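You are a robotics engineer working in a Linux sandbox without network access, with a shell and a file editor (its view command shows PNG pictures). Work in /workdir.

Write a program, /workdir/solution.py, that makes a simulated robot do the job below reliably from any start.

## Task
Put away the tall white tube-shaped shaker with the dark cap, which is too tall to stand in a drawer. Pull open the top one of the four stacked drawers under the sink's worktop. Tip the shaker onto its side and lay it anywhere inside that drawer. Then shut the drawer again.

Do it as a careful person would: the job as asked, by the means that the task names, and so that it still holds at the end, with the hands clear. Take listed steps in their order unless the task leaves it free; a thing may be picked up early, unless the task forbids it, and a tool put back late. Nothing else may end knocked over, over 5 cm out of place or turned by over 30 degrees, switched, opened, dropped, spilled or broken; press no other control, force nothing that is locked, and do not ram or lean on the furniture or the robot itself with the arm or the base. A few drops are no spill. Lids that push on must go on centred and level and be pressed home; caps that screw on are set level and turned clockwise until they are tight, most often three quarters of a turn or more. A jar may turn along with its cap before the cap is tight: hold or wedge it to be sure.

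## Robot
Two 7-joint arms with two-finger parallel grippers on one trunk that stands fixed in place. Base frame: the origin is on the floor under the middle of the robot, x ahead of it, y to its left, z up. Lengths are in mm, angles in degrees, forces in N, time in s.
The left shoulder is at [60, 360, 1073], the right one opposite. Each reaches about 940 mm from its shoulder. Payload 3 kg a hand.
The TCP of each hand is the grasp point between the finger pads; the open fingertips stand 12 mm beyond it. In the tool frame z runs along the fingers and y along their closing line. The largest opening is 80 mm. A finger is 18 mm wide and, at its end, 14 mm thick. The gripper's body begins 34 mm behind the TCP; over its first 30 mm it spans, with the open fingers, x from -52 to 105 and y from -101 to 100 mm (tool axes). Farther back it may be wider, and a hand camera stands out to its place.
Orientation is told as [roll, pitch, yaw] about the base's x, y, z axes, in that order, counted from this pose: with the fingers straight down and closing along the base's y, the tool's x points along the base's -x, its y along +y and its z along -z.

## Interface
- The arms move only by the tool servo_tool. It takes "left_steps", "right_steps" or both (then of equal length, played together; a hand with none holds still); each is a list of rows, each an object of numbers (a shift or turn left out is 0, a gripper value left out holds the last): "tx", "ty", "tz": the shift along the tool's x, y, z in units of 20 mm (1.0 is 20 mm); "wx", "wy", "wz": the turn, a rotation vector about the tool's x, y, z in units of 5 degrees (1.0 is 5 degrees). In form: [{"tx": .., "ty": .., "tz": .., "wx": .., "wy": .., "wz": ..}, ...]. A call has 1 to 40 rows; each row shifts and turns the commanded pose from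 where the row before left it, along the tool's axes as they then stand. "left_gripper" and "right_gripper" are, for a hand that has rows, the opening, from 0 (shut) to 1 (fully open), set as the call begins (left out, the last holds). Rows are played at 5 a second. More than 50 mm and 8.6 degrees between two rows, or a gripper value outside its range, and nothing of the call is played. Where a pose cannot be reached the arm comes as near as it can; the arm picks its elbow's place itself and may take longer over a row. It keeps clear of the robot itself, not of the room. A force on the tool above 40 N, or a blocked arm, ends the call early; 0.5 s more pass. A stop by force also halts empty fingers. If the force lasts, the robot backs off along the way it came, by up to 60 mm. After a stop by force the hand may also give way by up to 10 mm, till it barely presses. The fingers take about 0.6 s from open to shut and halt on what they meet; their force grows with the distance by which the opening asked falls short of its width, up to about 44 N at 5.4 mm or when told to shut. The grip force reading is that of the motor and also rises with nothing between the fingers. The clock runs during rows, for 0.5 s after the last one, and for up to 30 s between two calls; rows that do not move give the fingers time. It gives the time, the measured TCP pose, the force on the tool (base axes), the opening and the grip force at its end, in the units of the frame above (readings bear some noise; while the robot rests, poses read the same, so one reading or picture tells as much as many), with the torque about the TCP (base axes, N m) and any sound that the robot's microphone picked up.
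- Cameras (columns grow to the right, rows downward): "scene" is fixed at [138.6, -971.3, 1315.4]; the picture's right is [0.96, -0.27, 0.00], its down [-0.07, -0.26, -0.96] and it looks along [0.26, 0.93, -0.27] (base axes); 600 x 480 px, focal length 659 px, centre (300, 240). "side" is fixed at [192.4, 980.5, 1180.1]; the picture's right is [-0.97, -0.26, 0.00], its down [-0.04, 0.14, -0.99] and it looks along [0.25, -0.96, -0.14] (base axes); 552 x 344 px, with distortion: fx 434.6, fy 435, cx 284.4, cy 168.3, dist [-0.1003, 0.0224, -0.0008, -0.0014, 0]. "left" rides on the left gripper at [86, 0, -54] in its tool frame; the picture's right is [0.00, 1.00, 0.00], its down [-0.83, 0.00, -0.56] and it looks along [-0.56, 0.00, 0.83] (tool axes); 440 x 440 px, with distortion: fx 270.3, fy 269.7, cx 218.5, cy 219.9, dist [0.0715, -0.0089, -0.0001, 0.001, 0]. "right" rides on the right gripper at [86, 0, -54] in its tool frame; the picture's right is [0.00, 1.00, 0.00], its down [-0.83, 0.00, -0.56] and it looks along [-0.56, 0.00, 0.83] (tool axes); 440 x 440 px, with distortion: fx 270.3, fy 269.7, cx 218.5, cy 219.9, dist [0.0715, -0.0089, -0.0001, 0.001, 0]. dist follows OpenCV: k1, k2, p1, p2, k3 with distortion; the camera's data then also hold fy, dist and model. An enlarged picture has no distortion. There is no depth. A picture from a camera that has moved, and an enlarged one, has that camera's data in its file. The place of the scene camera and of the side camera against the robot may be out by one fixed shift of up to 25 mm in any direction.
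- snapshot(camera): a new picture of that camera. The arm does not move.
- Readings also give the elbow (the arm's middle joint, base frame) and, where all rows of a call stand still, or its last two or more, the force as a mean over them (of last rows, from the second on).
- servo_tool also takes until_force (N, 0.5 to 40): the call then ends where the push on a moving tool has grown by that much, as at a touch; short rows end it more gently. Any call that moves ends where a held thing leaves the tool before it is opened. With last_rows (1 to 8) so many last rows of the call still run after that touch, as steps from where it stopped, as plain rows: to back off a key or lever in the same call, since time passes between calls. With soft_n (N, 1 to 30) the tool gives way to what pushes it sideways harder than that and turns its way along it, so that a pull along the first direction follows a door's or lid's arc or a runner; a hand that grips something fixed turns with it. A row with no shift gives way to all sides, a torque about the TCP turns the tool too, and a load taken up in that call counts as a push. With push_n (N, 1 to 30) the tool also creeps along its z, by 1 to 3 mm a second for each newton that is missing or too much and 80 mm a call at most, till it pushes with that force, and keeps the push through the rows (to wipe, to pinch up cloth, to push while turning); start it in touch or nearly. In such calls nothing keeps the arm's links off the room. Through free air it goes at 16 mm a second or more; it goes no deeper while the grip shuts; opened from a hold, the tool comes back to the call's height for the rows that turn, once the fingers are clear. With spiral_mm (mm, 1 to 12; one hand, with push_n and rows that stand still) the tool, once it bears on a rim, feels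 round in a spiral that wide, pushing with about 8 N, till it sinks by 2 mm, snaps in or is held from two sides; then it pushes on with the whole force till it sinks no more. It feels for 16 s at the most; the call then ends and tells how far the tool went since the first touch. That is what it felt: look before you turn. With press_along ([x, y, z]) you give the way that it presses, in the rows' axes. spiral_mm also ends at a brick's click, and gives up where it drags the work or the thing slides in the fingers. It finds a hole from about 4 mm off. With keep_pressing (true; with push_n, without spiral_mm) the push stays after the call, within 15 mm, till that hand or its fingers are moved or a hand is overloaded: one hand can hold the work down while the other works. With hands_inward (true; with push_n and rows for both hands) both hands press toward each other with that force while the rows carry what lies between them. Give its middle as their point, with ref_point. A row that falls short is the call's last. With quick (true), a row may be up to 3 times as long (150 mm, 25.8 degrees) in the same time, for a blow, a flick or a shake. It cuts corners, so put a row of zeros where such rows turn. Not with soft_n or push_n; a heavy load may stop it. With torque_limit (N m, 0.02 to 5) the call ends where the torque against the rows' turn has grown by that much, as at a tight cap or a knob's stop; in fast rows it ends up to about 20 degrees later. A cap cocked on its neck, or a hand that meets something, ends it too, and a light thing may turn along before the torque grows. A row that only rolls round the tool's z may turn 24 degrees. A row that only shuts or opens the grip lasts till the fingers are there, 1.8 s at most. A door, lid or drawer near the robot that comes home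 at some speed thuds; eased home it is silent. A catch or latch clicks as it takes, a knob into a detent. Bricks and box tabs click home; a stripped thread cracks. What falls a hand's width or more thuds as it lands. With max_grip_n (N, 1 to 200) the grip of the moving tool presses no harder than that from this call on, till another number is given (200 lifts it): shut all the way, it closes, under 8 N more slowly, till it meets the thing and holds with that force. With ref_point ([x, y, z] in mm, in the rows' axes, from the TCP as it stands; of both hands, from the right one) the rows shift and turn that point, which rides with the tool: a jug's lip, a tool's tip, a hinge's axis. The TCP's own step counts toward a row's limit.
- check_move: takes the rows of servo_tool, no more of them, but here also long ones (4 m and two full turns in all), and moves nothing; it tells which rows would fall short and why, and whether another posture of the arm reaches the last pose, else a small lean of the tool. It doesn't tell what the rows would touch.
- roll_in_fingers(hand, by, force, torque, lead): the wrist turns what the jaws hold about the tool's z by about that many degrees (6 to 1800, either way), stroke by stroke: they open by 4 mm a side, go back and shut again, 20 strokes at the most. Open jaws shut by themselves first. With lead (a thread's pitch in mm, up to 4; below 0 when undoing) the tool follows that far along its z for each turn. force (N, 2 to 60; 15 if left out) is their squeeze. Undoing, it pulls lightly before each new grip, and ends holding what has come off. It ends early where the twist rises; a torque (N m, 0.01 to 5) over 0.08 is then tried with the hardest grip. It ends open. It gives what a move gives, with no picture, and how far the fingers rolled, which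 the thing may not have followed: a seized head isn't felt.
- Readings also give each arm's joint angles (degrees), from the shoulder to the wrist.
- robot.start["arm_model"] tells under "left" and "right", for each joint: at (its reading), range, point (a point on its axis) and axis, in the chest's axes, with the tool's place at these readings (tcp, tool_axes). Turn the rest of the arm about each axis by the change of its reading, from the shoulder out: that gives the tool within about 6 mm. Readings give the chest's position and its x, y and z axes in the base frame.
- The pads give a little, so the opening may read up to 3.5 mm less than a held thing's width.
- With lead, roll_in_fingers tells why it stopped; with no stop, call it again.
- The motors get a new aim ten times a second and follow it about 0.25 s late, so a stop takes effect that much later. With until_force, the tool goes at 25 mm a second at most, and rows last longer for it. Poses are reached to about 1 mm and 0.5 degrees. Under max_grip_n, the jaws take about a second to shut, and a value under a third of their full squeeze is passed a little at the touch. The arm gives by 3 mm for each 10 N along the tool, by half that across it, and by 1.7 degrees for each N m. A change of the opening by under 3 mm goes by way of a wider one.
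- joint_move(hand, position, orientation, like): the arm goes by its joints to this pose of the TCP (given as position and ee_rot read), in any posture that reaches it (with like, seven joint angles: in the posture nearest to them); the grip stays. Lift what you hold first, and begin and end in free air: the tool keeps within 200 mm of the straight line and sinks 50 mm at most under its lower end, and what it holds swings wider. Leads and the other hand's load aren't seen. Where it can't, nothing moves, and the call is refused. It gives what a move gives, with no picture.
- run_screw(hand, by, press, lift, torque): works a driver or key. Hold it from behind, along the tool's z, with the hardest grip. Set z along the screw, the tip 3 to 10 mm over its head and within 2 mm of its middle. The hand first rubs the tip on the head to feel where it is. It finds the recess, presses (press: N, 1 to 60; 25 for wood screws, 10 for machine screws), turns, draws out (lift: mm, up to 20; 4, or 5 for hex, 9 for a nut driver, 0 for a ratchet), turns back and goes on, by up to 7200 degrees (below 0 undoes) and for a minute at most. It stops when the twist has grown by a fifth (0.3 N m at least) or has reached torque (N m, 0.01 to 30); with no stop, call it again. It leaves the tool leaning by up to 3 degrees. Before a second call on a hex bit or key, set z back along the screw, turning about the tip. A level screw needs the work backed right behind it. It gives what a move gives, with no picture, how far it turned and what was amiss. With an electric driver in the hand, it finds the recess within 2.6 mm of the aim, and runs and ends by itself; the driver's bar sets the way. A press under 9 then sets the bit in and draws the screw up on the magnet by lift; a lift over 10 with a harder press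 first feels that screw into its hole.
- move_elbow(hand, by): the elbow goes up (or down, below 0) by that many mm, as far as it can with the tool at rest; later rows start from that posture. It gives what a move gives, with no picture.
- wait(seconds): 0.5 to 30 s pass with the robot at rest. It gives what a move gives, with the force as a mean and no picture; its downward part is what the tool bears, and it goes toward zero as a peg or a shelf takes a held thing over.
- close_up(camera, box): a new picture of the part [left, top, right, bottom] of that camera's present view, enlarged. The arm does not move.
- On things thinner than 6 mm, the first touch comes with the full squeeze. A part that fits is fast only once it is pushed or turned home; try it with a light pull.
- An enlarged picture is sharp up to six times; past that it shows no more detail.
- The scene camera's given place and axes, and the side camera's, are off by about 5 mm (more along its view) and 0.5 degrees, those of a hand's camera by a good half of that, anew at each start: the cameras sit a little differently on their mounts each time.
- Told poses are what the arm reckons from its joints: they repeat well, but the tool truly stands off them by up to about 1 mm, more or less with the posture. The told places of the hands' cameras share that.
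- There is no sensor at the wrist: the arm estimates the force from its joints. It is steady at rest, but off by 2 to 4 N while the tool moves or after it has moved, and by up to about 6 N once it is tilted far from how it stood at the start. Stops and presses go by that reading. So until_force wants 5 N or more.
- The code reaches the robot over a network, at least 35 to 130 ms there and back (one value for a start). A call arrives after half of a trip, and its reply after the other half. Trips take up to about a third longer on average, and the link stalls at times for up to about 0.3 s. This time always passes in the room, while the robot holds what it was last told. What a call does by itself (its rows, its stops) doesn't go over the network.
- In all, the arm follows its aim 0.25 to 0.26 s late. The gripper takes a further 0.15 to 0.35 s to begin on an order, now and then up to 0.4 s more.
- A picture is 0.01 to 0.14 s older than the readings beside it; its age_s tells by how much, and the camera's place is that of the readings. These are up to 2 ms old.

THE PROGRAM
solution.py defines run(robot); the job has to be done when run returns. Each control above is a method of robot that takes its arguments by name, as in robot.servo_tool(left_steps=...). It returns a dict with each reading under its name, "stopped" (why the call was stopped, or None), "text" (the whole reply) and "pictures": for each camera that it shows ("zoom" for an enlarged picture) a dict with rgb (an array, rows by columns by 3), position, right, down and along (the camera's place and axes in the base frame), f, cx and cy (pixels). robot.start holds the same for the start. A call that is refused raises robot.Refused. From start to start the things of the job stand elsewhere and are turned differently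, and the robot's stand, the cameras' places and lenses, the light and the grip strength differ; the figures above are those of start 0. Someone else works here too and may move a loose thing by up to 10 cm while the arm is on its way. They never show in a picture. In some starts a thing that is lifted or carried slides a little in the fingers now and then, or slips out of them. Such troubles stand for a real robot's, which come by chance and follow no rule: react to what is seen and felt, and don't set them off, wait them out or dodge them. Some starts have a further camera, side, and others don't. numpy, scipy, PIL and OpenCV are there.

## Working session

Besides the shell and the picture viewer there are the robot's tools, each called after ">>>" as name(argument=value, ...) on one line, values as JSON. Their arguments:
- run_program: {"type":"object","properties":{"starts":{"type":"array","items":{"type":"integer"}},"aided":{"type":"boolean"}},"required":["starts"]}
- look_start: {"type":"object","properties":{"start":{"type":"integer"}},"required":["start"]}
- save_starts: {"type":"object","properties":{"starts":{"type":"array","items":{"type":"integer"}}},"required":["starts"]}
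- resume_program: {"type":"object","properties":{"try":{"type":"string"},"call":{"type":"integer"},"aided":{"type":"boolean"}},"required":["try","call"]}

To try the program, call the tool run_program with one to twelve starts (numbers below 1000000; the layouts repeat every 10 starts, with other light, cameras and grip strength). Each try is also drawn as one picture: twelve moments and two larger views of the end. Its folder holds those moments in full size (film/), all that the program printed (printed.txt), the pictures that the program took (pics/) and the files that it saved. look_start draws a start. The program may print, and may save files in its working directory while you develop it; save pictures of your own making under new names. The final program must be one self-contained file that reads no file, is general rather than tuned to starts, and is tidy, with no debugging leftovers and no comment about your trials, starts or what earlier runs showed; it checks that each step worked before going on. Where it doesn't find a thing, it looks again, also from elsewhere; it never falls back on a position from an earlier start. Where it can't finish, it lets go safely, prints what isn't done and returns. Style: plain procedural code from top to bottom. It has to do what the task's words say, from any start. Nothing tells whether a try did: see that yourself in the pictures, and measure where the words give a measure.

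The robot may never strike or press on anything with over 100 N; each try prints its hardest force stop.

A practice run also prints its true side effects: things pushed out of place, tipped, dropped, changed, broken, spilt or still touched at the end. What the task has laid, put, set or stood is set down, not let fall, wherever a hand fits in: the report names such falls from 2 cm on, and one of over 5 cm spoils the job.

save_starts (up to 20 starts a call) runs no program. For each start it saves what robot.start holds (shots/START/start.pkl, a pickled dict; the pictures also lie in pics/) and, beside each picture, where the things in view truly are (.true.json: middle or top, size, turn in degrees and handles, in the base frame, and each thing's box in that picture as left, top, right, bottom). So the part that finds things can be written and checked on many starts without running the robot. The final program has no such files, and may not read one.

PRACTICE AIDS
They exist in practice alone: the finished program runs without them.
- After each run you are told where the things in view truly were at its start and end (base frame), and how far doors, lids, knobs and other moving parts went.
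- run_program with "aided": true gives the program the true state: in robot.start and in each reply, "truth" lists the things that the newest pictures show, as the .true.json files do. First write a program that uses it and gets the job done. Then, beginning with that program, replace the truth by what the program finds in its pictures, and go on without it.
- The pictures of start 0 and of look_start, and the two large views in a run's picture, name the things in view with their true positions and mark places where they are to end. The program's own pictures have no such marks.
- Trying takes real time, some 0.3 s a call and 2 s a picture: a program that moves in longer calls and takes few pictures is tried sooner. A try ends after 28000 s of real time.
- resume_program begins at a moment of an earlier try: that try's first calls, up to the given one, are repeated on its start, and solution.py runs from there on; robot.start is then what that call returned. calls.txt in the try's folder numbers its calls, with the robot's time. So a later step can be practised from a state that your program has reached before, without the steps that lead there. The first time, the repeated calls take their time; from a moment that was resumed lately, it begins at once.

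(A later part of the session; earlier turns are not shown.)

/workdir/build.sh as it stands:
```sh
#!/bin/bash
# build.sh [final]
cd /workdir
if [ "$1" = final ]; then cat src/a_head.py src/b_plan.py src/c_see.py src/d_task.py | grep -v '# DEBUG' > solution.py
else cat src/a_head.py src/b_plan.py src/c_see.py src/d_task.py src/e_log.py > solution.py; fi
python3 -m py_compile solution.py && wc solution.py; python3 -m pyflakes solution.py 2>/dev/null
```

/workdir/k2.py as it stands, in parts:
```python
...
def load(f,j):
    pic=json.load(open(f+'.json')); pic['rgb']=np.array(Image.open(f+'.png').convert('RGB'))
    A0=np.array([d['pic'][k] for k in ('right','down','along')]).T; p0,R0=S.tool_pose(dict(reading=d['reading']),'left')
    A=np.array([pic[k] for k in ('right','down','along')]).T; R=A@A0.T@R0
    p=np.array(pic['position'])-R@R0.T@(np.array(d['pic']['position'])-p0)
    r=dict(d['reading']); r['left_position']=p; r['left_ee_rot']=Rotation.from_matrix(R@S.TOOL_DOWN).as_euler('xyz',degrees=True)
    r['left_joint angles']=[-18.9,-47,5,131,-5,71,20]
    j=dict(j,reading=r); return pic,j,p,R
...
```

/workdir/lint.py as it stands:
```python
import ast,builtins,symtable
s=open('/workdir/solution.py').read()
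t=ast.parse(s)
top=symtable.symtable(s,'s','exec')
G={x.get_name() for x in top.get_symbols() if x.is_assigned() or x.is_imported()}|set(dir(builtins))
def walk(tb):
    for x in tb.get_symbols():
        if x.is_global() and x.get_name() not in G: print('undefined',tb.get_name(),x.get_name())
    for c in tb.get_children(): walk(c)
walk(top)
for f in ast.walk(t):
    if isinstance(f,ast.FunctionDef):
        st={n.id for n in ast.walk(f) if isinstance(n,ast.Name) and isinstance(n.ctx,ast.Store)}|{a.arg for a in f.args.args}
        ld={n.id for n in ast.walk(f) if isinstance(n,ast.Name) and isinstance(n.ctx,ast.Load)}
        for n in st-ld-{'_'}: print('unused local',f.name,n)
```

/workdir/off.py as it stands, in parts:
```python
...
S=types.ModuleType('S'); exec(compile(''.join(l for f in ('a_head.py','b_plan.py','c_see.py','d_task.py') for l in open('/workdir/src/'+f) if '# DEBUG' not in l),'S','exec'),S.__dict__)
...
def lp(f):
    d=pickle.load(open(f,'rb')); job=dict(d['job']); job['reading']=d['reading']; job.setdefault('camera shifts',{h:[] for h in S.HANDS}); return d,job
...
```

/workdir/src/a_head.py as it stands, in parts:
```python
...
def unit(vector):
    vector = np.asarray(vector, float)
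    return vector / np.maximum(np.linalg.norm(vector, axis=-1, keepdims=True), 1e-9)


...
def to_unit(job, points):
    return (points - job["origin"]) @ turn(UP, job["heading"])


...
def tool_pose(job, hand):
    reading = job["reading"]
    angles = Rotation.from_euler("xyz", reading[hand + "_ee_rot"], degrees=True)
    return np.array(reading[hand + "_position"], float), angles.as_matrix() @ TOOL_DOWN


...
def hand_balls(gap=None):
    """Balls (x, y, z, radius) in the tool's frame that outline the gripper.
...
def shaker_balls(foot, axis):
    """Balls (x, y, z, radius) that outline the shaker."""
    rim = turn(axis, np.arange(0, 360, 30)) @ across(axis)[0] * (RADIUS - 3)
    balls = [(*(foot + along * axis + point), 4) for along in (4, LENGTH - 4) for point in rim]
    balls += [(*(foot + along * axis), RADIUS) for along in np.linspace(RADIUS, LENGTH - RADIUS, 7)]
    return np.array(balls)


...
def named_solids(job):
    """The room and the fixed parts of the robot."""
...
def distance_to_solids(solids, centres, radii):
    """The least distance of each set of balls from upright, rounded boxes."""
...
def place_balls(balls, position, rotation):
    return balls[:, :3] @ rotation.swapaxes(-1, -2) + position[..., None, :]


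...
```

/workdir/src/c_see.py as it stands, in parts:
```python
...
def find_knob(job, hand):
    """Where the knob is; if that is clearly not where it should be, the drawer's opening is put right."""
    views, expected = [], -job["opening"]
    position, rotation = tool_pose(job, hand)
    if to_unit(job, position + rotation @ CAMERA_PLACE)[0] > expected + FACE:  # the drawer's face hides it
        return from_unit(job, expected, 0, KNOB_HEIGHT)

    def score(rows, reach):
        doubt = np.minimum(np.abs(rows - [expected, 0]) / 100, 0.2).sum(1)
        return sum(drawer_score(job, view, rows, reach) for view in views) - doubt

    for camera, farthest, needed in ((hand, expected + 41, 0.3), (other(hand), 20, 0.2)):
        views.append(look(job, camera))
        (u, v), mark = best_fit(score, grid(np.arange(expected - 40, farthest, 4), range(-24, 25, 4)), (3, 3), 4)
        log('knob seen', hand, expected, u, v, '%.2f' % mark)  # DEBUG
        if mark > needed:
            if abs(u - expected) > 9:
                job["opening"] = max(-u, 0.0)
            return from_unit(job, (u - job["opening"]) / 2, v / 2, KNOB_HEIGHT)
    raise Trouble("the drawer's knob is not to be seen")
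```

```bash
cd /workdir && for d in runs/018_*; do echo "== $d $(grep -E 'knob seen|lowered|HELDERR' $d/log.txt | sed 's/^[0-9.]* //; s/knob seen //; s/stopped.*//; s/true held.*HELDERR/H/; s/  */ /g' | tr '\n' ';')"; done; python3 - <<'EOF'
import glob
from PIL import Image
fs=sorted(glob.glob('/workdir/runs/018_start143/pics/*left.png'))
print(fs[-8:])
im=Image.new('RGB',(4*330,2*330))
for i,f in enumerate(fs[-8:]): im.paste(Image.open(f).resize((330,330)),(i%4*330,i//4*330))
im.save('/workdir/m.png')
EOF
```

```text
== runs/018_start113 left -0.0 -1.3 0.0 0.67;left -148.6 -150.4 -1.9 0.91;left -148.6 -150.1 -3.1 0.91;left -299.4 -300.2 -2.8 0.54; H 2.1; H 7.1;lowered [ 0.3 -0.9 0.1] [-131.1 -100.9 788.6] ;left -299.4 -299.9 -2.6 0.55;left -151.2 -153.6 -2.4 0.92;left -151.2 -154.4 -1.8 0.85;left -0.2 -3.5 -0.5 0.65;
== runs/018_start114 left -0.0 -2.4 0.2 0.74;left -123.9 -111.8 -0.6 -0.06;left -123.9 -58.3 0.3 1.12;left -58.3 -58.5 -0.2 0.74;left -177.8 -178.4 -0.6 1.03;left -177.8 -178.4 0.2 1.01;left -298.5 -299.1 -1.0 1.04; H 2.9; H 3.4;lowered [ 0.1 -1. 1.3] [-130.4 -101. 789.3] ;left -298.5 -298.8 -0.6 0.98;left -150.3 -150.2 0.5 0.91;left -150.3 -152.4 -0.0 0.74;left -3.0 -3.6 0.4 0.79;
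== runs/018_start117 left -0.0 -0.4 -1.4 0.68;left -124.3 -127.5 1.1 0.05;left -124.3 -56.0 -1.0 1.15;left -56.0 -56.5 -1.5 0.69;left -176.4 -176.9 -1.8 0.87;left -176.4 -177.0 -0.5 0.96;left -298.8 -299.8 -1.9 1.03; H 3.1; H 2.7;lowered [ 1.5 -0.6 1.6] [-129.3 -0.6 788.6] ;left -298.8 -299.8 -2.1 1.01;left -149.3 -150.5 -1.4 0.91;left -149.3 -150.1 -2.0 0.90;left 0.1 -0.7 -1.6 0.65;
== runs/018_start118 left -0.0 -1.4 -4.4 0.74;left -257.3 -257.3 -4.5 0.67; H 5.6; H 5.9;lowered [0. 0. 1.2] [-101.3 100. 790.6] ;left -257.3 -257.6 -3.9 0.63;right -141.2 -144.5 -5.0 0.76;right 1.6 -1.7 -5.0 0.59;
== runs/018_start123 left -0.0 -1.2 -0.1 0.68;left -125.3 -89.8 7.9 -0.02;left -125.3 -58.1 -0.9 1.09;left -58.1 -60.1 -0.5 0.68;left -298.7 -297.6 -2.6 0.61; H 2.1; H 5.7;lowered [ 1. -0.8 0.1] [-129.7 -0.8 789.1] ;left -298.7 -297.5 -2.5 0.51;left -150.5 -151.4 -1.2 0.97;left -150.5 -151.0 -0.5 0.92;left -1.1 -0.9 -0.1 0.69;
== runs/018_start127 left -0.0 -2.2 1.7 0.64;left -150.1 -151.8 1.8 0.87;left -150.1 -152.6 2.3 1.07;left -205.1 -207.4 3.0 1.04;left -300.2 -302.2 1.6 1.05; H 8.3; H 8.0;lowered [ 0.8 -0.5 0.8] [-135.4 -0.5 791.5] ;left -300.2 -301.8 0.8 1.04;left -150.7 -152.4 1.1 1.03;left -150.7 -151.6 2.3 0.91;left -0.7 -2.2 2.0 0.64;
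== runs/018_start133 left -0.0 -0.9 -2.3 0.69;left -149.2 -151.1 -1.9 0.93;left -149.2 -151.9 -1.9 1.04;left -205.0 -207.7 -1.9 0.87;left -299.6 -298.0 -7.2 0.38; H 3.1; H 3.3;lowered [ 1.1 -0.5 0.4] [-130.5 -150.5 788.1] ;left -299.6 -301.6 7.1 0.40;left -151.2 -154.0 -3.2 0.95;left -151.2 -153.8 -2.0 0.91;left 0.9 -1.4 -2.4 0.74;
== runs/018_start138 left -0.0 -3.2 -0.5 0.79;right -233.2 -221.9 -0.5 0.07;right -233.2 -120.9 -1.7 0.92;left -120.9 -112.3 -2.1 0.40;left -257.8 -259.6 -1.0 0.62; H 6.9; H 5.2;lowered [0.2 0.9 0.1] [-108.3 100.8 789. ] ;left -257.8 -258.1 -0.1 0.73;left -3.8 -5.3 -0.1 0.77;
== runs/018_start143 left -0.0 -1.0 0.1 0.68;left -147.8 -148.5 0.4 0.98;left -147.8 -149.6 0.2 1.05;left -298.7 -300.5 0.0 0.60; H 5.5; H 3.9;lowered [ 1.3 -0.7 0.1] [-129.4 -0.7 788.9] ;left -298.7 -297.9 0.6 0.65;left -150.2 -151.5 -0.4 1.01;left -150.2 -151.5 0.0 0.96;left 0.4 -0.9 -0.7 0.72;
== runs/018_start173 left -0.0 -4.3 0.5 0.60;left -150.2 -154.8 0.1 0.91;left -150.2 -155.5 -0.1 1.07;left -298.5 -301.1 0.9 0.58; H 4.0; H 4.5;lowered [-0.3 0.3 1.2] [-132.8 0.3 789.2] ;left -298.5 -301.6 1.6 0.57;left -150.2 -155.2 -0.4 0.97;left -150.2 -154.4 0.1 0.89;left -0.3 -4.1 0.5 0.60;
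['/workdir/runs/018_start143/pics/084_left.png', '/workdir/runs/018_start143/pics/090_left.png', '/workdir/runs/018_start143/pics/097_left.png', '/workdir/runs/018_start143/pics/105_left.png', '/workdir/runs/018_start143/pics/120_left.png', '/workdir/runs/018_start143/pics/130_left.png', '/workdir/runs/018_start143/pics/146_left.png', '/workdir/runs/018_start143/pics/155_left.png']
```

View /workdir/m.png

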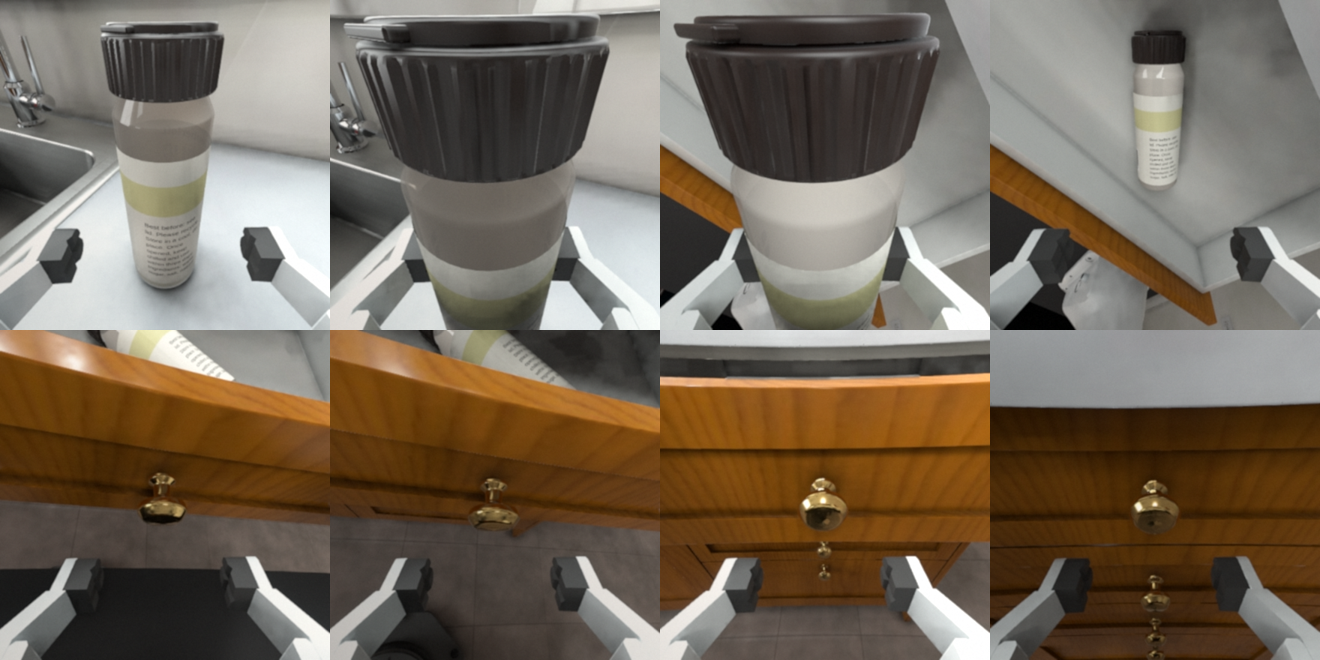

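```bash
cd /workdir && ./build.sh final && python3 lint.py && awk 'length>120' solution.py; cp solution.py old/final2.py
```

```text
 1151  7382 57115 solution.py
```

>>> run_program(starts=[200,311,422,533,644,755,866,977,1088,1199,20483,731558])

```text
start 200: the program ran to its end; ended at 218 s after 131 calls; force stops 0; side effects: none; picture: runs/019_start200/film.png
truly, at the start (base frame, mm): top sink unit drawer middle [825.0, -29.0, 778.0], slid to 0.0 (shut 0.0, open 475.0); garlic powder shaker middle [731.0, 117.0, 994.0], turned 116.0 degrees; garlic shaker flip lid middle [732.0, 118.0, 1084.0], turned to -0.0 degrees (shut 0.0, open 135.0); garlic shaker cap middle [731.0, 117.0, 1071.0], turned 116.0 degrees; lid middle [800.0, -43.0, 993.0], turned 90.0 degrees; mustard jar middle [800.0, -43.0, 953.0], turned 90.0 degrees
truly, at the end (base frame, mm): top sink unit drawer middle [825.0, -29.0, 778.0], slid to 0.0 (shut 0.0, open 475.0); garlic powder shaker middle [774.0, -27.0, 787.0], turned -139.0 degrees
truly, parts that move: top sink unit drawer slides from 0 (shut) to 475 (open) mm: 0 at the start, 0 to 300.6 on the way, 0 at the end; garlic shaker flip lid turns from 0 (shut) to 135 (open) degrees: -0 at the start, -0 to 0.4 on the way, -0 at the end; second sink unit drawer slides from 0 (shut) to 475 (open) mm: 0 at the start, 0 to 0 on the way, 0 at the end; third sink unit drawer slides from 0 (shut) to 475 (open) mm: 0 at the start, 0 to 0 on the way, 0 at the end
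Trouble: the shaker did not come up with the hand.
The shaker lies in the top drawer, and the drawer is shut.

start 311: the program ran to its end; ended at 193 s after 116 calls; force stops 0; side effects: none; picture: runs/019_start311/film.png
truly, at the start (base frame, mm): top sink unit drawer middle [875.0, -179.0, 778.0], slid to 0.0 (shut 0.0, open 475.0); garlic powder shaker middle [906.0, 27.0, 994.0], turned 41.0 degrees; garlic shaker flip lid middle [907.0, 26.0, 1084.0], turned to -0.0 degrees (shut 0.0, open 135.0); garlic shaker cap middle [906.0, 27.0, 1071.0], turned 41.0 degrees
truly, at the end (base frame, mm): top sink unit drawer middle [875.0, -179.0, 778.0], slid to 0.0 (shut 0.0, open 475.0); garlic powder shaker middle [804.0, -276.0, 786.0], turned 141.0 degrees
truly, parts that move: top sink unit drawer slides from 0 (shut) to 475 (open) mm: 0 at the start, 0 to 299.1 on the way, 0 at the end; garlic shaker flip lid turns from 0 (shut) to 135 (open) degrees: -0 at the start, -0 to -0 on the way, 0 at the end; second sink unit drawer slides from 0 (shut) to 475 (open) mm: 0 at the start, 0 to 0 on the way, 0 at the end; third sink unit drawer slides from 0 (shut) to 475 (open) mm: 0 at the start, 0 to 0 on the way, 0 at the end
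The shaker lies in the top drawer, and the drawer is shut.

start 422: the program ran to its end; ended at 132 s after 80 calls; force stops 0; side effects: none; picture: runs/019_start422/film.png
truly, at the start (base frame, mm): top sink unit drawer middle [851.0, 669.0, 778.0], slid to 0.0 (shut 0.0, open 475.0); garlic powder shaker middle [767.0, 503.0, 994.0], turned 32.0 degrees
truly, at the end (base frame, mm): top sink unit drawer middle [851.0, 669.0, 778.0], slid to 0.1 (shut 0.0, open 475.0); garlic powder shaker middle [815.0, 623.0, 786.0], turned 89.0 degrees
truly, parts that move: top sink unit drawer slides from 0 (shut) to 475 (open) mm: 0 at the start, 0 to 299.8 on the way, 0.1 at the end; garlic shaker flip lid turns from 0 (shut) to 135 (open) degrees: -0 at the start, -0 to -0 on the way, 0 at the end; second sink unit drawer slides from 0 (shut) to 475 (open) mm: 0 at the start, 0 to 0 on the way, 0 at the end; third sink unit drawer slides from 0 (shut) to 475 (open) mm: 0 at the start, 0 to 0 on the way, 0 at the end
The shaker lies in the top drawer, and the drawer is shut.

start 533: the program ran to its end; ended at 210 s after 130 calls; force stops 0; side effects: none; picture: runs/019_start533/film.png
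truly, at the start (base frame, mm): top sink unit drawer middle [725.0, -129.0, 778.0], slid to 0.0 (shut 0.0, open 475.0); garlic powder shaker middle [856.0, 213.0, 994.0], turned 70.0 degrees; garlic shaker flip lid middle [857.0, 213.0, 1084.0], turned to -0.0 degrees (shut 0.0, open 135.0); garlic shaker cap middle [856.0, 213.0, 1071.0], turned 70.0 degrees; lid middle [888.0, -230.0, 993.0], turned 90.0 degrees; mustard jar middle [888.0, -230.0, 953.0], turned 90.0 degrees
truly, at the end (base frame, mm): top sink unit drawer middle [725.0, -129.0, 778.0], slid to 0.1 (shut 0.0, open 475.0)
truly, parts that move: top sink unit drawer slides from 0 (shut) to 475 (open) mm: 0 at the start, 0 to 298.8 on the way, 0.1 at the end; garlic shaker flip lid turns from 0 (shut) to 135 (open) degrees: -0 at the start, -0 to -0 on the way, 0 at the end; second sink unit drawer slides from 0 (shut) to 475 (open) mm: 0 at the start, 0 to 0 on the way, 0 at the end; third sink unit drawer slides from 0 (shut) to 475 (open) mm: 0 at the start, 0 to 0 on the way, 0 at the end; tap spout turns from 0 (shut) to 60 (open) degrees: 0 at the start, 0 to 0 on the way, 0 at the end; tap lever turns from 0 (shut) to 40 (open) degrees: -0 at the start, -0 to -0 on the way, -0 at the end
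The shaker lies in the top drawer, and the drawer is shut.

start 644: the program ran to its end; ended at 241 s after 149 calls; force stops 0; side effects: none; picture: runs/019_start644/film.png
truly, at the start (base frame, mm): top sink unit drawer middle [775.0, -179.0, 778.0], slid to 0.0 (shut 0.0, open 475.0); garlic powder shaker middle [889.0, 70.0, 994.0], turned 36.0 degrees; garlic shaker flip lid middle [890.0, 69.0, 1084.0], turned to -0.0 degrees (shut 0.0, open 135.0); garlic shaker cap middle [889.0, 70.0, 1071.0], turned 36.0 degrees; lid middle [909.0, -280.0, 993.0], turned 90.0 degrees; mustard jar middle [909.0, -280.0, 953.0], turned 90.0 degrees
truly, at the end (base frame, mm): top sink unit drawer middle [775.0, -179.0, 778.0], slid to 0.0 (shut 0.0, open 475.0); garlic powder shaker middle [781.0, -319.0, 786.0], turned -137.0 degrees
truly, parts that move: top sink unit drawer slides from 0 (shut) to 475 (open) mm: 0 at the start, 0 to 311.3 on the way, 0 at the end; garlic shaker flip lid turns from 0 (shut) to 135 (open) degrees: -0 at the start, -0 to -0 on the way, 0 at the end; second sink unit drawer slides from 0 (shut) to 475 (open) mm: 0 at the start, 0 to 0 on the way, 0 at the end; third sink unit drawer slides from 0 (shut) to 475 (open) mm: 0 at the start, 0 to 0 on the way, 0 at the end
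The shaker lies in the top drawer, and the drawer is shut.

start 755: the program ran to its end; ended at 158 s after 91 calls; force stops 0; side effects: none; picture: runs/019_start755/film.png
truly, at the start (base frame, mm): top sink unit drawer middle [851.0, 669.0, 778.0], slid to 0.0 (shut 0.0, open 475.0); garlic powder shaker middle [767.0, 795.0, 994.0], turned 78.0 degrees
truly, at the end (base frame, mm): top sink unit drawer middle [851.0, 669.0, 778.0], slid to 0.2 (shut 0.0, open 475.0); garlic powder shaker middle [809.0, 642.0, 786.0], turned -79.0 degrees
truly, parts that move: top sink unit drawer slides from 0 (shut) to 475 (open) mm: 0 at the start, 0 to 298.6 on the way, 0.2 at the end; garlic shaker flip lid turns from 0 (shut) to 135 (open) degrees: -0 at the start, -0 to -0 on the way, 0 at the end; second sink unit drawer slides from 0 (shut) to 475 (open) mm: 0 at the start, 0 to 0 on the way, 0 at the end; third sink unit drawer slides from 0 (shut) to 475 (open) mm: 0 at the start, 0 to 0 on the way, 0 at the end
The shaker lies in the top drawer, and the drawer is shut.

start 866: the program ran to its end; ended at 152 s after 90 calls; force stops 0; side effects: none; picture: runs/019_start866/film.png
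truly, at the start (base frame, mm): top sink unit drawer middle [1075.0, -129.0, 778.0], slid to 0.0 (shut 0.0, open 475.0); garlic powder shaker middle [898.0, 24.0, 994.0], turned -22.0 degrees; garlic shaker flip lid middle [898.0, 23.0, 1084.0], turned to -0.0 degrees (shut 0.0, open 135.0); garlic shaker cap middle [898.0, 24.0, 1071.0], turned -22.0 degrees
truly, at the end (base frame, mm): top sink unit drawer middle [1075.0, -129.0, 778.0], slid to 0.0 (shut 0.0, open 475.0); garlic powder shaker middle [1016.0, -75.0, 786.0], turned -50.0 degrees
truly, parts that move: top sink unit drawer slides from 0 (shut) to 475 (open) mm: 0 at the start, 0 to 299 on the way, 0 at the end; garlic shaker flip lid turns from 0 (shut) to 135 (open) degrees: -0 at the start, -0 to -0 on the way, 0 at the end; second sink unit drawer slides from 0 (shut) to 475 (open) mm: 0 at the start, 0 to 0 on the way, 0 at the end; third sink unit drawer slides from 0 (shut) to 475 (open) mm: 0 at the start, 0 to 0 on the way, 0 at the end
The shaker lies in the top drawer, and the drawer is shut.

start 977: the program ran to its end; ended at 208 s after 128 calls; force stops 0; side effects: none; picture: runs/019_start977/film.png
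truly, at the start (base frame, mm): top sink unit drawer middle [775.0, -179.0, 778.0], slid to 0.0 (shut 0.0, open 475.0); garlic powder shaker middle [755.0, 147.0, 994.0], turned 123.0 degrees; garlic shaker flip lid middle [756.0, 148.0, 1084.0], turned to -0.0 degrees (shut 0.0, open 135.0); garlic shaker cap middle [755.0, 147.0, 1071.0], turned 123.0 degrees; lid middle [750.0, -86.0, 993.0], turned 90.0 degrees; mustard jar middle [750.0, -86.0, 953.0], turned 90.0 degrees
truly, at the end (base frame, mm): top sink unit drawer middle [775.0, -179.0, 778.0], slid to 0.0 (shut 0.0, open 475.0); garlic powder shaker middle [711.0, -182.0, 787.0], turned 140.0 degrees
truly, parts that move: top sink unit drawer slides from 0 (shut) to 475 (open) mm: 0 at the start, 0 to 300 on the way, 0 at the end; garlic shaker flip lid turns from 0 (shut) to 135 (open) degrees: -0 at the start, -0 to 0.1 on the way, 0 at the end; second sink unit drawer slides from 0 (shut) to 475 (open) mm: 0 at the start, 0 to 0 on the way, 0 at the end; third sink unit drawer slides from 0 (shut) to 475 (open) mm: 0 at the start, 0 to 0 on the way, 0 at the end
The shaker lies in the top drawer, and the drawer is shut.

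start 1088: the program ran to its end; ended at 166 s after 113 calls; force stops 0; side effects: none; picture: runs/019_start1088/film.png
truly, at the start (base frame, mm): top sink unit drawer middle [705.0, -250.0, 778.0], slid to 0.0 (shut 0.0, open 475.0); garlic powder shaker middle [834.0, -139.0, 994.0], turned -39.0 degrees; lid middle [715.0, -205.0, 993.0], turned 45.0 degrees; mustard jar middle [715.0, -205.0, 953.0], turned 45.0 degrees; garlic shaker flip lid middle [834.0, -140.0, 1084.0], turned to -0.0 degrees (shut 0.0, open 135.0); garlic shaker cap middle [834.0, -139.0, 1071.0], turned -39.0 degrees
truly, at the end (base frame, mm): top sink unit drawer middle [705.0, -250.0, 778.0], slid to 0.1 (shut 0.0, open 475.0); garlic powder shaker middle [760.0, -122.0, 786.0], turned 90.0 degrees; garlic shaker flip lid middle [671.0, -122.0, 787.0], turned to 0.0 degrees (shut 0.0, open 135.0); garlic shaker cap middle [684.0, -122.0, 785.0], turned 90.0 degrees
truly, parts that move: top sink unit drawer slides from 0 (shut) to 475 (open) mm: 0 at the start, 0 to 258.2 on the way, 0.1 at the end; garlic shaker flip lid turns from 0 (shut) to 135 (open) degrees: -0 at the start, -0 to -0 on the way, 0 at the end; second sink unit drawer slides from 0 (shut) to 475 (open) mm: 0 at the start, 0 to 0 on the way, 0 at the end; third sink unit drawer slides from 0 (shut) to 475 (open) mm: 0 at the start, 0 to 0 on the way, 0 at the end
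The shaker lies in the top drawer, and the drawer is shut.

start 1199: the program ran to its end; ended at 153 s after 90 calls; force stops 0; side effects: none; picture: runs/019_start1199/film.png
truly, at the start (base frame, mm): top sink unit drawer middle [925.0, -128.0, 778.0], slid to 0.0 (shut 0.0, open 475.0); garlic powder shaker middle [898.0, 173.0, 994.0], turned -93.0 degrees; garlic shaker flip lid middle [897.0, 173.0, 1084.0], turned to -0.0 degrees (shut 0.0, open 135.0); garlic shaker cap middle [898.0, 173.0, 1071.0], turned -93.0 degrees; lid middle [900.0, -193.0, 993.0], turned 90.0 degrees; mustard jar middle [900.0, -193.0, 953.0], turned 90.0 degrees
truly, at the end (base frame, mm): top sink unit drawer middle [925.0, -128.0, 778.0], slid to 0.0 (shut 0.0, open 475.0); garlic powder shaker middle [870.0, -136.0, 786.0], turned -41.0 degrees
truly, parts that move: top sink unit drawer slides from 0 (shut) to 475 (open) mm: 0 at the start, 0 to 298.1 on the way, 0 at the end; garlic shaker flip lid turns from 0 (shut) to 135 (open) degrees: -0 at the start, -0 to -0 on the way, 0 at the end; second sink unit drawer slides from 0 (shut) to 475 (open) mm: 0 at the start, 0 to 0 on the way, 0 at the end; third sink unit drawer slides from 0 (shut) to 475 (open) mm: 0 at the start, 0 to 0 on the way, 0 at the end
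The shaker lies in the top drawer, and the drawer is shut.

start 20483: the program ran to its end; ended at 224 s after 139 calls; force stops 0; side effects: none; picture: runs/019_start20483/film.png
truly, at the start (base frame, mm): top sink unit drawer middle [725.0, -129.0, 778.0], slid to 0.0 (shut 0.0, open 475.0); garlic powder shaker middle [856.0, 213.0, 994.0], turned 70.0 degrees; garlic shaker flip lid middle [857.0, 213.0, 1084.0], turned to -0.0 degrees (shut 0.0, open 135.0); garlic shaker cap middle [856.0, 213.0, 1071.0], turned 70.0 degrees; lid middle [888.0, -230.0, 993.0], turned 90.0 degrees; mustard jar middle [888.0, -230.0, 953.0], turned 90.0 degrees
truly, at the end (base frame, mm): top sink unit drawer middle [725.0, -129.0, 778.0], slid to 0.0 (shut 0.0, open 475.0); garlic powder shaker middle [645.0, -218.0, 786.0], turned 141.0 degrees
truly, parts that move: top sink unit drawer slides from 0 (shut) to 475 (open) mm: 0 at the start, 0 to 299.3 on the way, 0 at the end; garlic shaker flip lid turns from 0 (shut) to 135 (open) degrees: -0 at the start, -0 to -0 on the way, -0 at the end; second sink unit drawer slides from 0 (shut) to 475 (open) mm: 0 at the start, 0 to 0 on the way, 0 at the end; third sink unit drawer slides from 0 (shut) to 475 (open) mm: 0 at the start, 0 to 0 on the way, 0 at the end; tap spout turns from 0 (shut) to 60 (open) degrees: 0 at the start, 0 to 0 on the way, 0 at the end; tap lever turns from 0 (shut) to 40 (open) degrees: -0 at the start, -0 to -0 on the way, -0 at the end
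The shaker lies in the top drawer, and the drawer is shut.

start 731558: the program ran to its end; ended at 246 s after 159 calls; force stops 0; side effects: none; picture: runs/019_start731558/film.png
truly, at the start (base frame, mm): top sink unit drawer middle [705.0, -250.0, 778.0], slid to 0.0 (shut 0.0, open 475.0); garlic powder shaker middle [834.0, -139.0, 994.0], turned -39.0 degrees; lid middle [715.0, -205.0, 993.0], turned 45.0 degrees; garlic shaker flip lid middle [834.0, -140.0, 1084.0], turned to -0.0 degrees (shut 0.0, open 135.0); mustard jar middle [715.0, -205.0, 953.0], turned 45.0 degrees; garlic shaker cap middle [834.0, -139.0, 1071.0], turned -39.0 degrees
truly, at the end (base frame, mm): top sink unit drawer middle [704.0, -250.0, 778.0], slid to 0.5 (shut 0.0, open 475.0); garlic powder shaker middle [729.0, -156.0, 786.0], turned 90.0 degrees
truly, parts that move: top sink unit drawer slides from 0 (shut) to 475 (open) mm: 0 at the start, 0 to 257.5 on the way, 0.5 at the end; garlic shaker flip lid turns from 0 (shut) to 135 (open) degrees: -0 at the start, -0 to -0 on the way, 0 at the end; second sink unit drawer slides from 0 (shut) to 475 (open) mm: 0 at the start, 0 to 0 on the way, 0 at the end; third sink unit drawer slides from 0 (shut) to 475 (open) mm: 0 at the start, 0 to 0 on the way, 0 at the end
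Trouble: the shaker did not come to rest at the right height.
Trouble: the shaker did not come to rest at the right height.
Trouble: the shaker did not come to rest at the right height.
Trouble: the shaker did not come to rest at the right height.
The shaker lies in the top drawer, and the drawer is shut.
```

```bash
cd /workdir && cat > mos.py <<'EOF'
import glob,sys,json,os
import numpy as np
from PIL import Image, ImageDraw
r,cam,a,b=sys.argv[1],sys.argv[2],int(sys.argv[3]),int(sys.argv[4])
fs=[f for f in sorted(glob.glob(f'/workdir/runs/{r}/pics/*{cam}.png')) if a<=int(os.path.basename(f)[:3])<=b]
n=4 if len(fs)<=16 else 5; s=1320//n
im=Image.new('RGB',(n*s,s*((len(fs)+n-1)//n)))
for i,f in enumerate(fs):
    p=Image.open(f).convert('RGB').resize((s,s)); ImageDraw.Draw(p).text((5,5),os.path.basename(f),fill='red'); im.paste(p,(i%n*s,i//n*s))
    j=json.load(open(f[:-3]+'json')); print(os.path.basename(f),j['position'],j['along'])
im.save('/workdir/m.png')
EOF
python3 mos.py 019_start731558 right 50 400; grep -v joint_move runs/019_start731558/calls.txt | tr '\n' ';'
```

```text
051_right.png [773.5, -270.5, 1145.5] [0.3073, 0.624, -0.7184]
054_right.png [797.8, -219.2, 1133.0] [0.2995, 0.6265, -0.7196]
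060_right.png [818.2, -174.0, 1153.4] [0.3033, 0.6213, -0.7225]
070_right.png [412.4, 90.7, 992.6] [0.7532, 0.0029, -0.6577]
077_right.png [403.7, 94.7, 988.5] [0.8679, 0.0044, -0.4966]
084_right.png [374.0, 54.6, 989.3] [0.8524, -0.0012, -0.5231]
091_right.png [374.2, 55.2, 990.1] [0.8522, -0.0042, -0.5233]
098_right.png [372.0, 56.9, 990.1] [0.8522, 0.0016, -0.5234]
105_right.png [370.8, 59.7, 990.7] [0.8496, -0.003, -0.5274]
111_right.png [372.2, 57.8, 991.3] [0.8495, -0.0027, -0.5275]
117_right.png [373.7, 56.2, 991.8] [0.8515, -0.0063, -0.5244]
124_right.png [372.2, 56.3, 991.7] [0.8559, 0.0005, -0.5173]
130_right.png [373.4, 56.6, 992.2] [0.8556, -0.0092, -0.5175]
137_right.png [371.0, 57.8, 991.1] [0.863, 0.0014, -0.5052]
143_right.png [375.4, 55.3, 997.1] [0.8095, 0.004, -0.5871]
150_right.png [376.4, 55.4, 1000.5] [0.7743, -0.0027, -0.6328]
159_right.png [375.3, 54.8, 999.8] [0.7796, 0.0027, -0.6264]
4 6.1 s snapshot;5 6.2 s snapshot;8 9.4 s snapshot;9 9.6 s snapshot;16 21.4 s servo_tool;17 21.5 s snapshot;18 22.5 s servo_tool;19 24.5 s servo_tool;20 27.2 s servo_tool;21 31.8 s servo_tool;22 34.1 s servo_tool;23 36.9 s servo_tool;24 38.2 s servo_tool;25 38.3 s snapshot;26 40.7 s servo_tool;32 47.9 s snapshot;33 48.0 s snapshot;37 56.1 s snapshot;38 56.2 s snapshot;39 59.7 s servo_tool;40 59.8 s snapshot;41 59.9 s snapshot;42 61.7 s servo_tool;43 61.7 s snapshot;44 61.9 s snapshot;45 63.6 s servo_tool;46 66.0 s servo_tool;47 67.3 s servo_tool;48 67.4 s snapshot;49 67.4 s snapshot;56 76.6 s snapshot;57 76.7 s snapshot;62 83.0 s snapshot;63 83.1 s snapshot;68 91.0 s snapshot;69 91.1 s snapshot;70 98.3 s servo_tool;71 101.1 s servo_tool;72 104.6 s wait;73 104.7 s snapshot;74 104.7 s snapshot;79 112.1 s snapshot;80 112.2 s snapshot;81 119.7 s servo_tool;82 123.6 s servo_tool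;83 127.2 s wait;84 127.2 s snapshot;85 127.3 s snapshot;90 131.8 s snapshot;91 131.9 s snapshot;92 139.2 s servo_tool;93 142.3 s servo_tool;94 145.9 s wait;95 145.9 s snapshot;96 146.0 s snapshot;101 151.4 s snapshot;102 151.4 s snapshot;103 158.8 s servo_tool;104 161.8 s servo_tool;105 165.3 s wait;106 165.4 s snapshot;107 165.5 s snapshot;112 170.5 s snapshot;113 170.5 s snapshot;118 175.9 s snapshot;119 176.0 s snapshot;124 182.1 s snapshot;125 182.2 s snapshot;126 190.3 s servo_tool;127 193.8 s servo_tool;128 196.2 s servo_tool;129 200.3 s servo_tool;130 200.4 s snapshot;131 200.5 s snapshot;142 218.0 s servo_tool;143 218.0 s snapshot;144 219.1 s servo_tool;145 221.0 s servo_tool;146 223.9 s servo_tool;147 228.5 s servo_tool;148 231.6 s servo_tool;149 233.9 s servo_tool;150 235.3 s servo_tool;151 235.3 s snapshot;152 237.7 s servo_tool;
```

View /workdir/m.png

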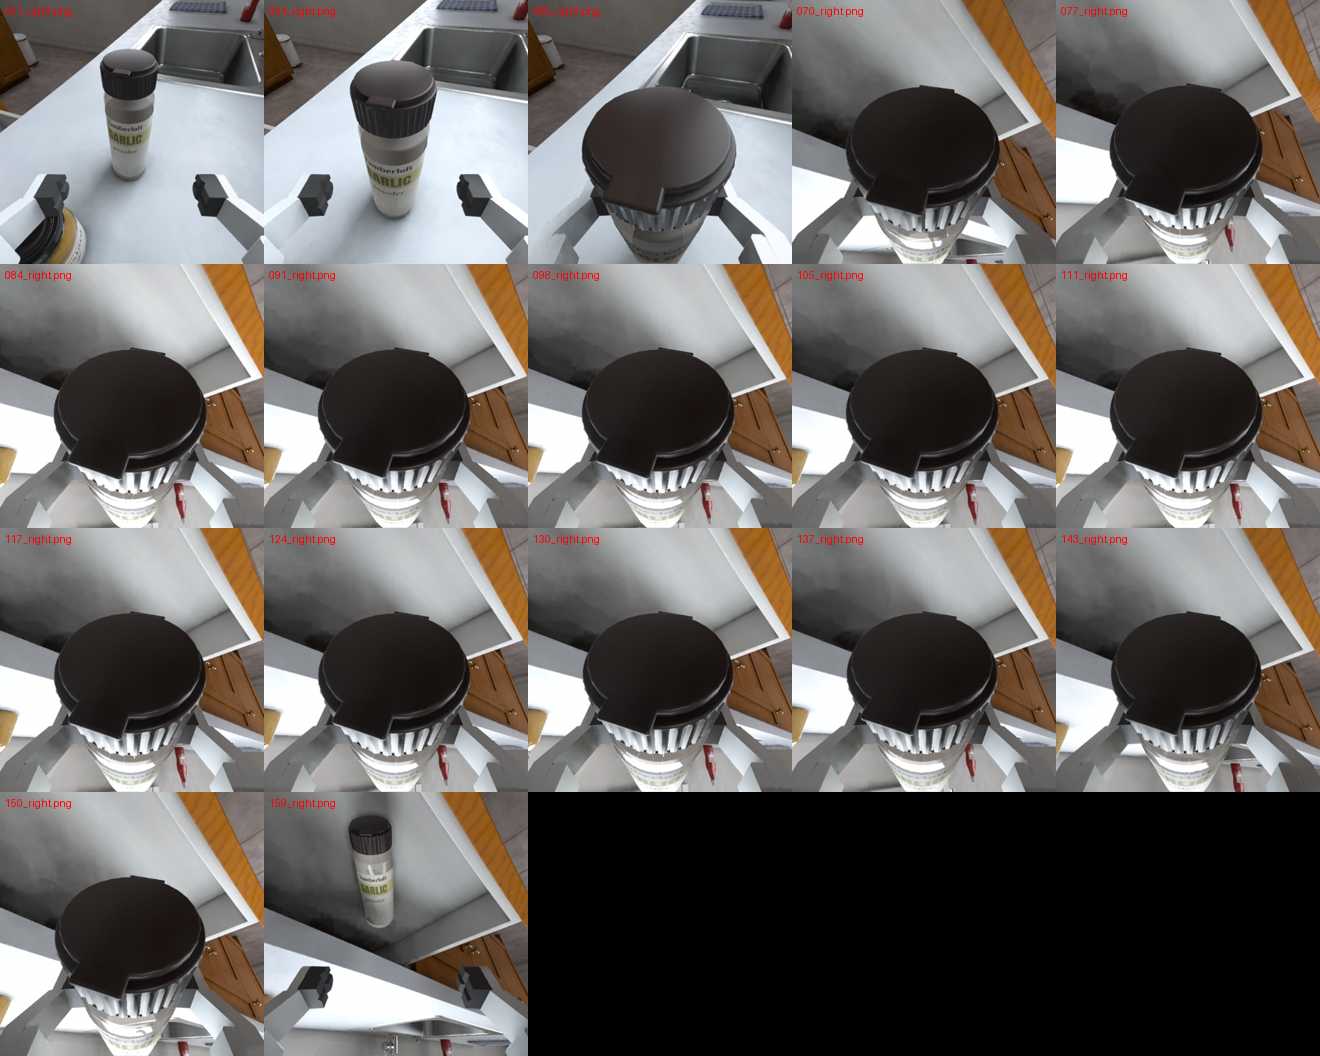

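```bash
cd /workdir && cat > probe.py <<'EOF'
def run(robot):
    import pickle
    r=robot.start
    print(r["text"][:900])
    s=robot.snapshot(camera="right"); s2=robot.snapshot(camera="left"); s3=robot.snapshot(camera="scene")
    for q in (s,s2,s3):
        for o in q.get("truth") or []: print({k:v for k,v in o.items() if k!='box'})
    pickle.dump((r,s,s2,s3),open("probe.pkl","wb"))
EOF
cp probe.py solution.py
```

```text
(no output)
```

>>> resume_program(try="019_start731558", call=70, aided=true)

```text
start 731558: the program ran to its end; ended at 98 s after 3 calls; force stops 0; side effects: garlic shaker is still touched; picture: runs/020_start731558/film.png
truly, at the start (base frame, mm): top sink unit drawer middle [705.0, -250.0, 778.0], slid to 0.0 (shut 0.0, open 475.0); garlic powder shaker middle [834.0, -139.0, 994.0], turned -39.0 degrees; lid middle [715.0, -205.0, 993.0], turned 45.0 degrees; garlic shaker flip lid middle [834.0, -140.0, 1084.0], turned to -0.0 degrees (shut 0.0, open 135.0); mustard jar middle [715.0, -205.0, 953.0], turned 45.0 degrees; garlic shaker cap middle [834.0, -139.0, 1071.0], turned -39.0 degrees
truly, at the end (base frame, mm): top sink unit drawer middle [522.0, -68.0, 778.0], slid to 258.0 (shut 0.0, open 475.0); garlic powder shaker middle [534.0, 33.0, 856.0], turned 94.0 degrees; top sink unit drawer inside top [569.0, -114.0, 760.0], turned -135.0 degrees; garlic shaker cap middle [459.0, 32.0, 841.0], turned 94.0 degrees; garlic shaker flip lid middle [446.0, 31.0, 839.0], turned to 0.0 degrees (shut 0.0, open 135.0); mustard jar middle [715.0, -205.0, 953.0], turned 45.0 degrees; lid middle [715.0, -205.0, 993.0], turned 45.0 degrees; second sink unit drawer middle [705.0, -250.0, 634.0],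 slid to 0.0 (shut 0.0, open 475.0)
truly, parts that move: top sink unit drawer slides from 0 (shut) to 475 (open) mm: 0 at the start, 0 to 258 on the way, 258 at the end; garlic shaker flip lid turns from 0 (shut) to 135 (open) degrees: -0 at the start, -0 to -0 on the way, 0 at the end; second sink unit drawer slides from 0 (shut) to 475 (open) mm: 0 at the start, 0 to 0 on the way, 0 at the end; third sink unit drawer slides from 0 (shut) to 475 (open) mm: 0 at the start, 0 to 0 on the way, 0 at the end
, 778.0], 'handles': [[359.0, 96.0, 796.0]], 'moves': 'slides', 'axis': [-0.71, 0.71, 0.0], 'now': 258.0, 'shut_open': [0.0, 475.0]}
{'name': 'garlic powder shaker', 'centre': [534.0, 33.0, 856.0], 'size': [54.0, 54.0, 168.0], 'yaw': 94.0, 'tilt': 101, 'foot_top_z': [806.0, 906.0]}
{'name': 'top sink unit drawer inside', 'top': [569.0, -114.0, 760.0], 'size': [513.0, 486.0], 'yaw': -135.0}
{'name': 'garlic shaker cap', 'centre': [459.0, 32.0, 841.0], 'size': [52.0, 52.0, 22.0], 'yaw': 94.0, 'tilt': 101, 'foot_top_z': [807.0, 875.0]}
{'name': 'garlic shaker flip lid', 'centre': [446.0, 31.0, 839.0], 'handles': [[441.0, 24.0, 862.0]], 'moves': 'turns', 'axis': [0.07, -0.95, -0.3], 'pivot': [451.0, 39.0, 816.0], 'now': 0.0, 'shut_open': [0.0, 135.0]}
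{'name': 'mustard jar', 'centre': [715.0, -205.0, 953.0], 'size': [60.0, 60.0, 86.0], 'yaw': 45.0, 'tilt': 0, 'foot_top_z': [910.0, 996.0]}
{'name': 'lid', 'centre': [715.0, -205.0, 993.0], 'size': [51.0, 51.0, 13.0], 'yaw': 45.0, 'tilt': 0, 'foot_top_z': [986.0, 999.0]}
{'name': 'second sink unit drawer', 'centre': [705.0, -250.0, 634.0], 'handles': [[541.0, -87.0, 652.0]], 'moves': 'slides', 'axis': [-0.71, 0.71, 0.0], 'now': 0.0, 'shut_open': [0.0, 475.0]}
{'name': 'top sink unit drawer', 'centre': [522.0, -68.0, 778.0], 'handles': [[359.0, 96.0, 796.0]], 'moves': 'slides', 'axis': [-0.71, 0.71, 0.0], 'now': 258.0, 'shut_open': [0.0, 475.0]}
{'name': 'garlic powder shaker', 'centre': [534.0, 33.0, 856.0], 'size': [54.0, 54.0, 168.0], 'yaw': 94.0, 'tilt': 101, 'foot_top_z': [806.0, 906.0]}
{'name': 'top sink unit drawer inside', 'top': [569.0, -114.0, 760.0], 'size': [513.0, 486.0], 'yaw': -135.0}
{'name': 'garlic shaker cap', 'centre': [459.0, 32.0, 841.0], 'size': [52.0, 52.0, 22.0], 'yaw': 94.0, 'tilt': 101, 'foot_top_z': [807.0, 875.0]}
{'name': 'garlic shaker flip lid', 'centre': [446.0, 31.0, 839.0], 'handles': [[441.0, 24.0, 862.0]], 'moves': 'turns', 'axis': [0.07, -0.95, -0.3], 'pivot': [451.0, 39.0, 816.0], 'now': 0.0, 'shut_open': [0.0, 135.0]}
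{'name': 'mustard jar', 'centre': [715.0, -205.0, 953.0], 'size': [60.0, 60.0, 86.0], 'yaw': 45.0, 'tilt': 0, 'foot_top_z': [910.0, 996.0]}
{'name': 'lid', 'centre': [715.0, -205.0, 993.0], 'size': [51.0, 51.0, 13.0], 'yaw': 45.0, 'tilt': 0, 'foot_top_z': [986.0, 999.0]}
{'name': 'second sink unit drawer', 'centre': [705.0, -250.0, 634.0], 'handles': [[541.0, -87.0, 652.0]], 'moves': 'slides', 'axis': [-0.71, 0.71, 0.0], 'now': 0.0, 'shut_open': [0.0, 475.0]}
```

```bash
cd /workdir && cat > p1.py <<'EOF'
from off import *
r,s,s2,s3=pickle.load(open('runs/020_start731558/probe.pkl','rb'))
print(r['text'][:700])
j=dict(reading=r,origin=np.array([541,-87,0.]),heading=-45.,opening=258.,jar=None,shaker=None)
j['arms']=lp('runs/015_start88/09_left.pkl')[1]['arms']
p,R=S.tool_pose(j,'right'); print(S.to_unit(j,p),R.round(2).tolist())
T={o['name']:o for o in s['truth']}
c,t=[np.array(T[n]['centre']) for n in ("garlic powder shaker", "garlic shaker cap")]; a=S.unit(t-c); f=c-84*a
print('held',(f-p)@R,100*a@R,'foot',S.to_unit(j,f),'top',S.to_unit(j,f+176*a))
N=S.named_solids(j)
for nm,b in (('hand',S.hand_balls(52)),('shaker',S.shaker_balls((f-p)@R,a@R))):
    P=S.place_balls(b,p,R)
    for k in N:
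        if N[k]:
            d=S.distance_to_solids(N[k],P[:,None],b[:,3:4]); 
            if d.min()<40: print(nm,k,d.min(),b[d.argmin()],S.to_unit(j,P[d.argmin()]))
from PIL import Image
im=Image.new('RGB',(1480,480)); im.paste(Image.fromarray(s['pictures']['right']['rgb']),(0,0)); im.paste(Image.fromarray(s2['pictures']['left']['rgb']),(440,0)); im.paste(Image.fromarray(s3['pictures']['scene']['rgb']),(880,0)); im.save('m.png')
EOF
python3 p1.py
```

```text
time: 97.6
left_position: [417.5, 352.7, 1310.2]
left_ee_rot: [-50.5, -9.3, -3.5]
left_ft_force: [0.7, -1.1, -1.5]
left_moment: [-0.09, -0.13, 0.18]
left_finger_gap: 80.0
left_gripper_force: 0.0
left_joint angles: [-8.9, -32.2, -12.2, 123.5, 43.4, 100.4, -23.0]
left_elbow: [-42.0, 361.8, 1383.0]
right_position: [499.4, 31.6, 852.5]
right_ee_rot: [0.1, -24.5, 0.8]
right_ft_force: [-2.6, 3.0, -2.9]
right_moment: [-0.19, -0.19, 0.05]
right_finger_gap: 51.1
right_gripper_force: 28.0
right_joint angles: [48.7, 23.4, -8.4, 127.0, -49.4, 16.3, 86.9]
right_elbow: [201.0, -217.0, 1330.0]
right joints allow a turn about the tool's z of: [110.0, -310.0]
chest position: [-0.0, -0.0, 1073.1]
chest axes: 
[-113.3   54.4  852.5] [[-0.91, -0.01, 0.41], [-0.01, 1.0, 0.01], [-0.41, 0.0, -0.91]]
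held [-114.7    0.8   30.3] [ 97.4   0.1 -22.8] foot [-32.3 138.9 872.5] top [-152.7   15.3  838. ]
hand worktop 23.465087890625 [-12. -95. -45.   8.] [-50.5 -17.3 898.3]
hand drawer 6.458013534545898 [ 93.   0. -68.  20.] [-191.9  -26.5  875.8]
shaker worktop -4.0 [-110.8  -23.2   29.6    4. ] [-17.8 119.4 871.4]
shaker cabinet 35.86996078491211 [-110.8  -23.2   29.6    4. ] [-17.8 119.4 871.4]
shaker drawer 32.78110885620117 [52.7 25.  -9.1  4. ] [-167.2   34.8  839. ]
```

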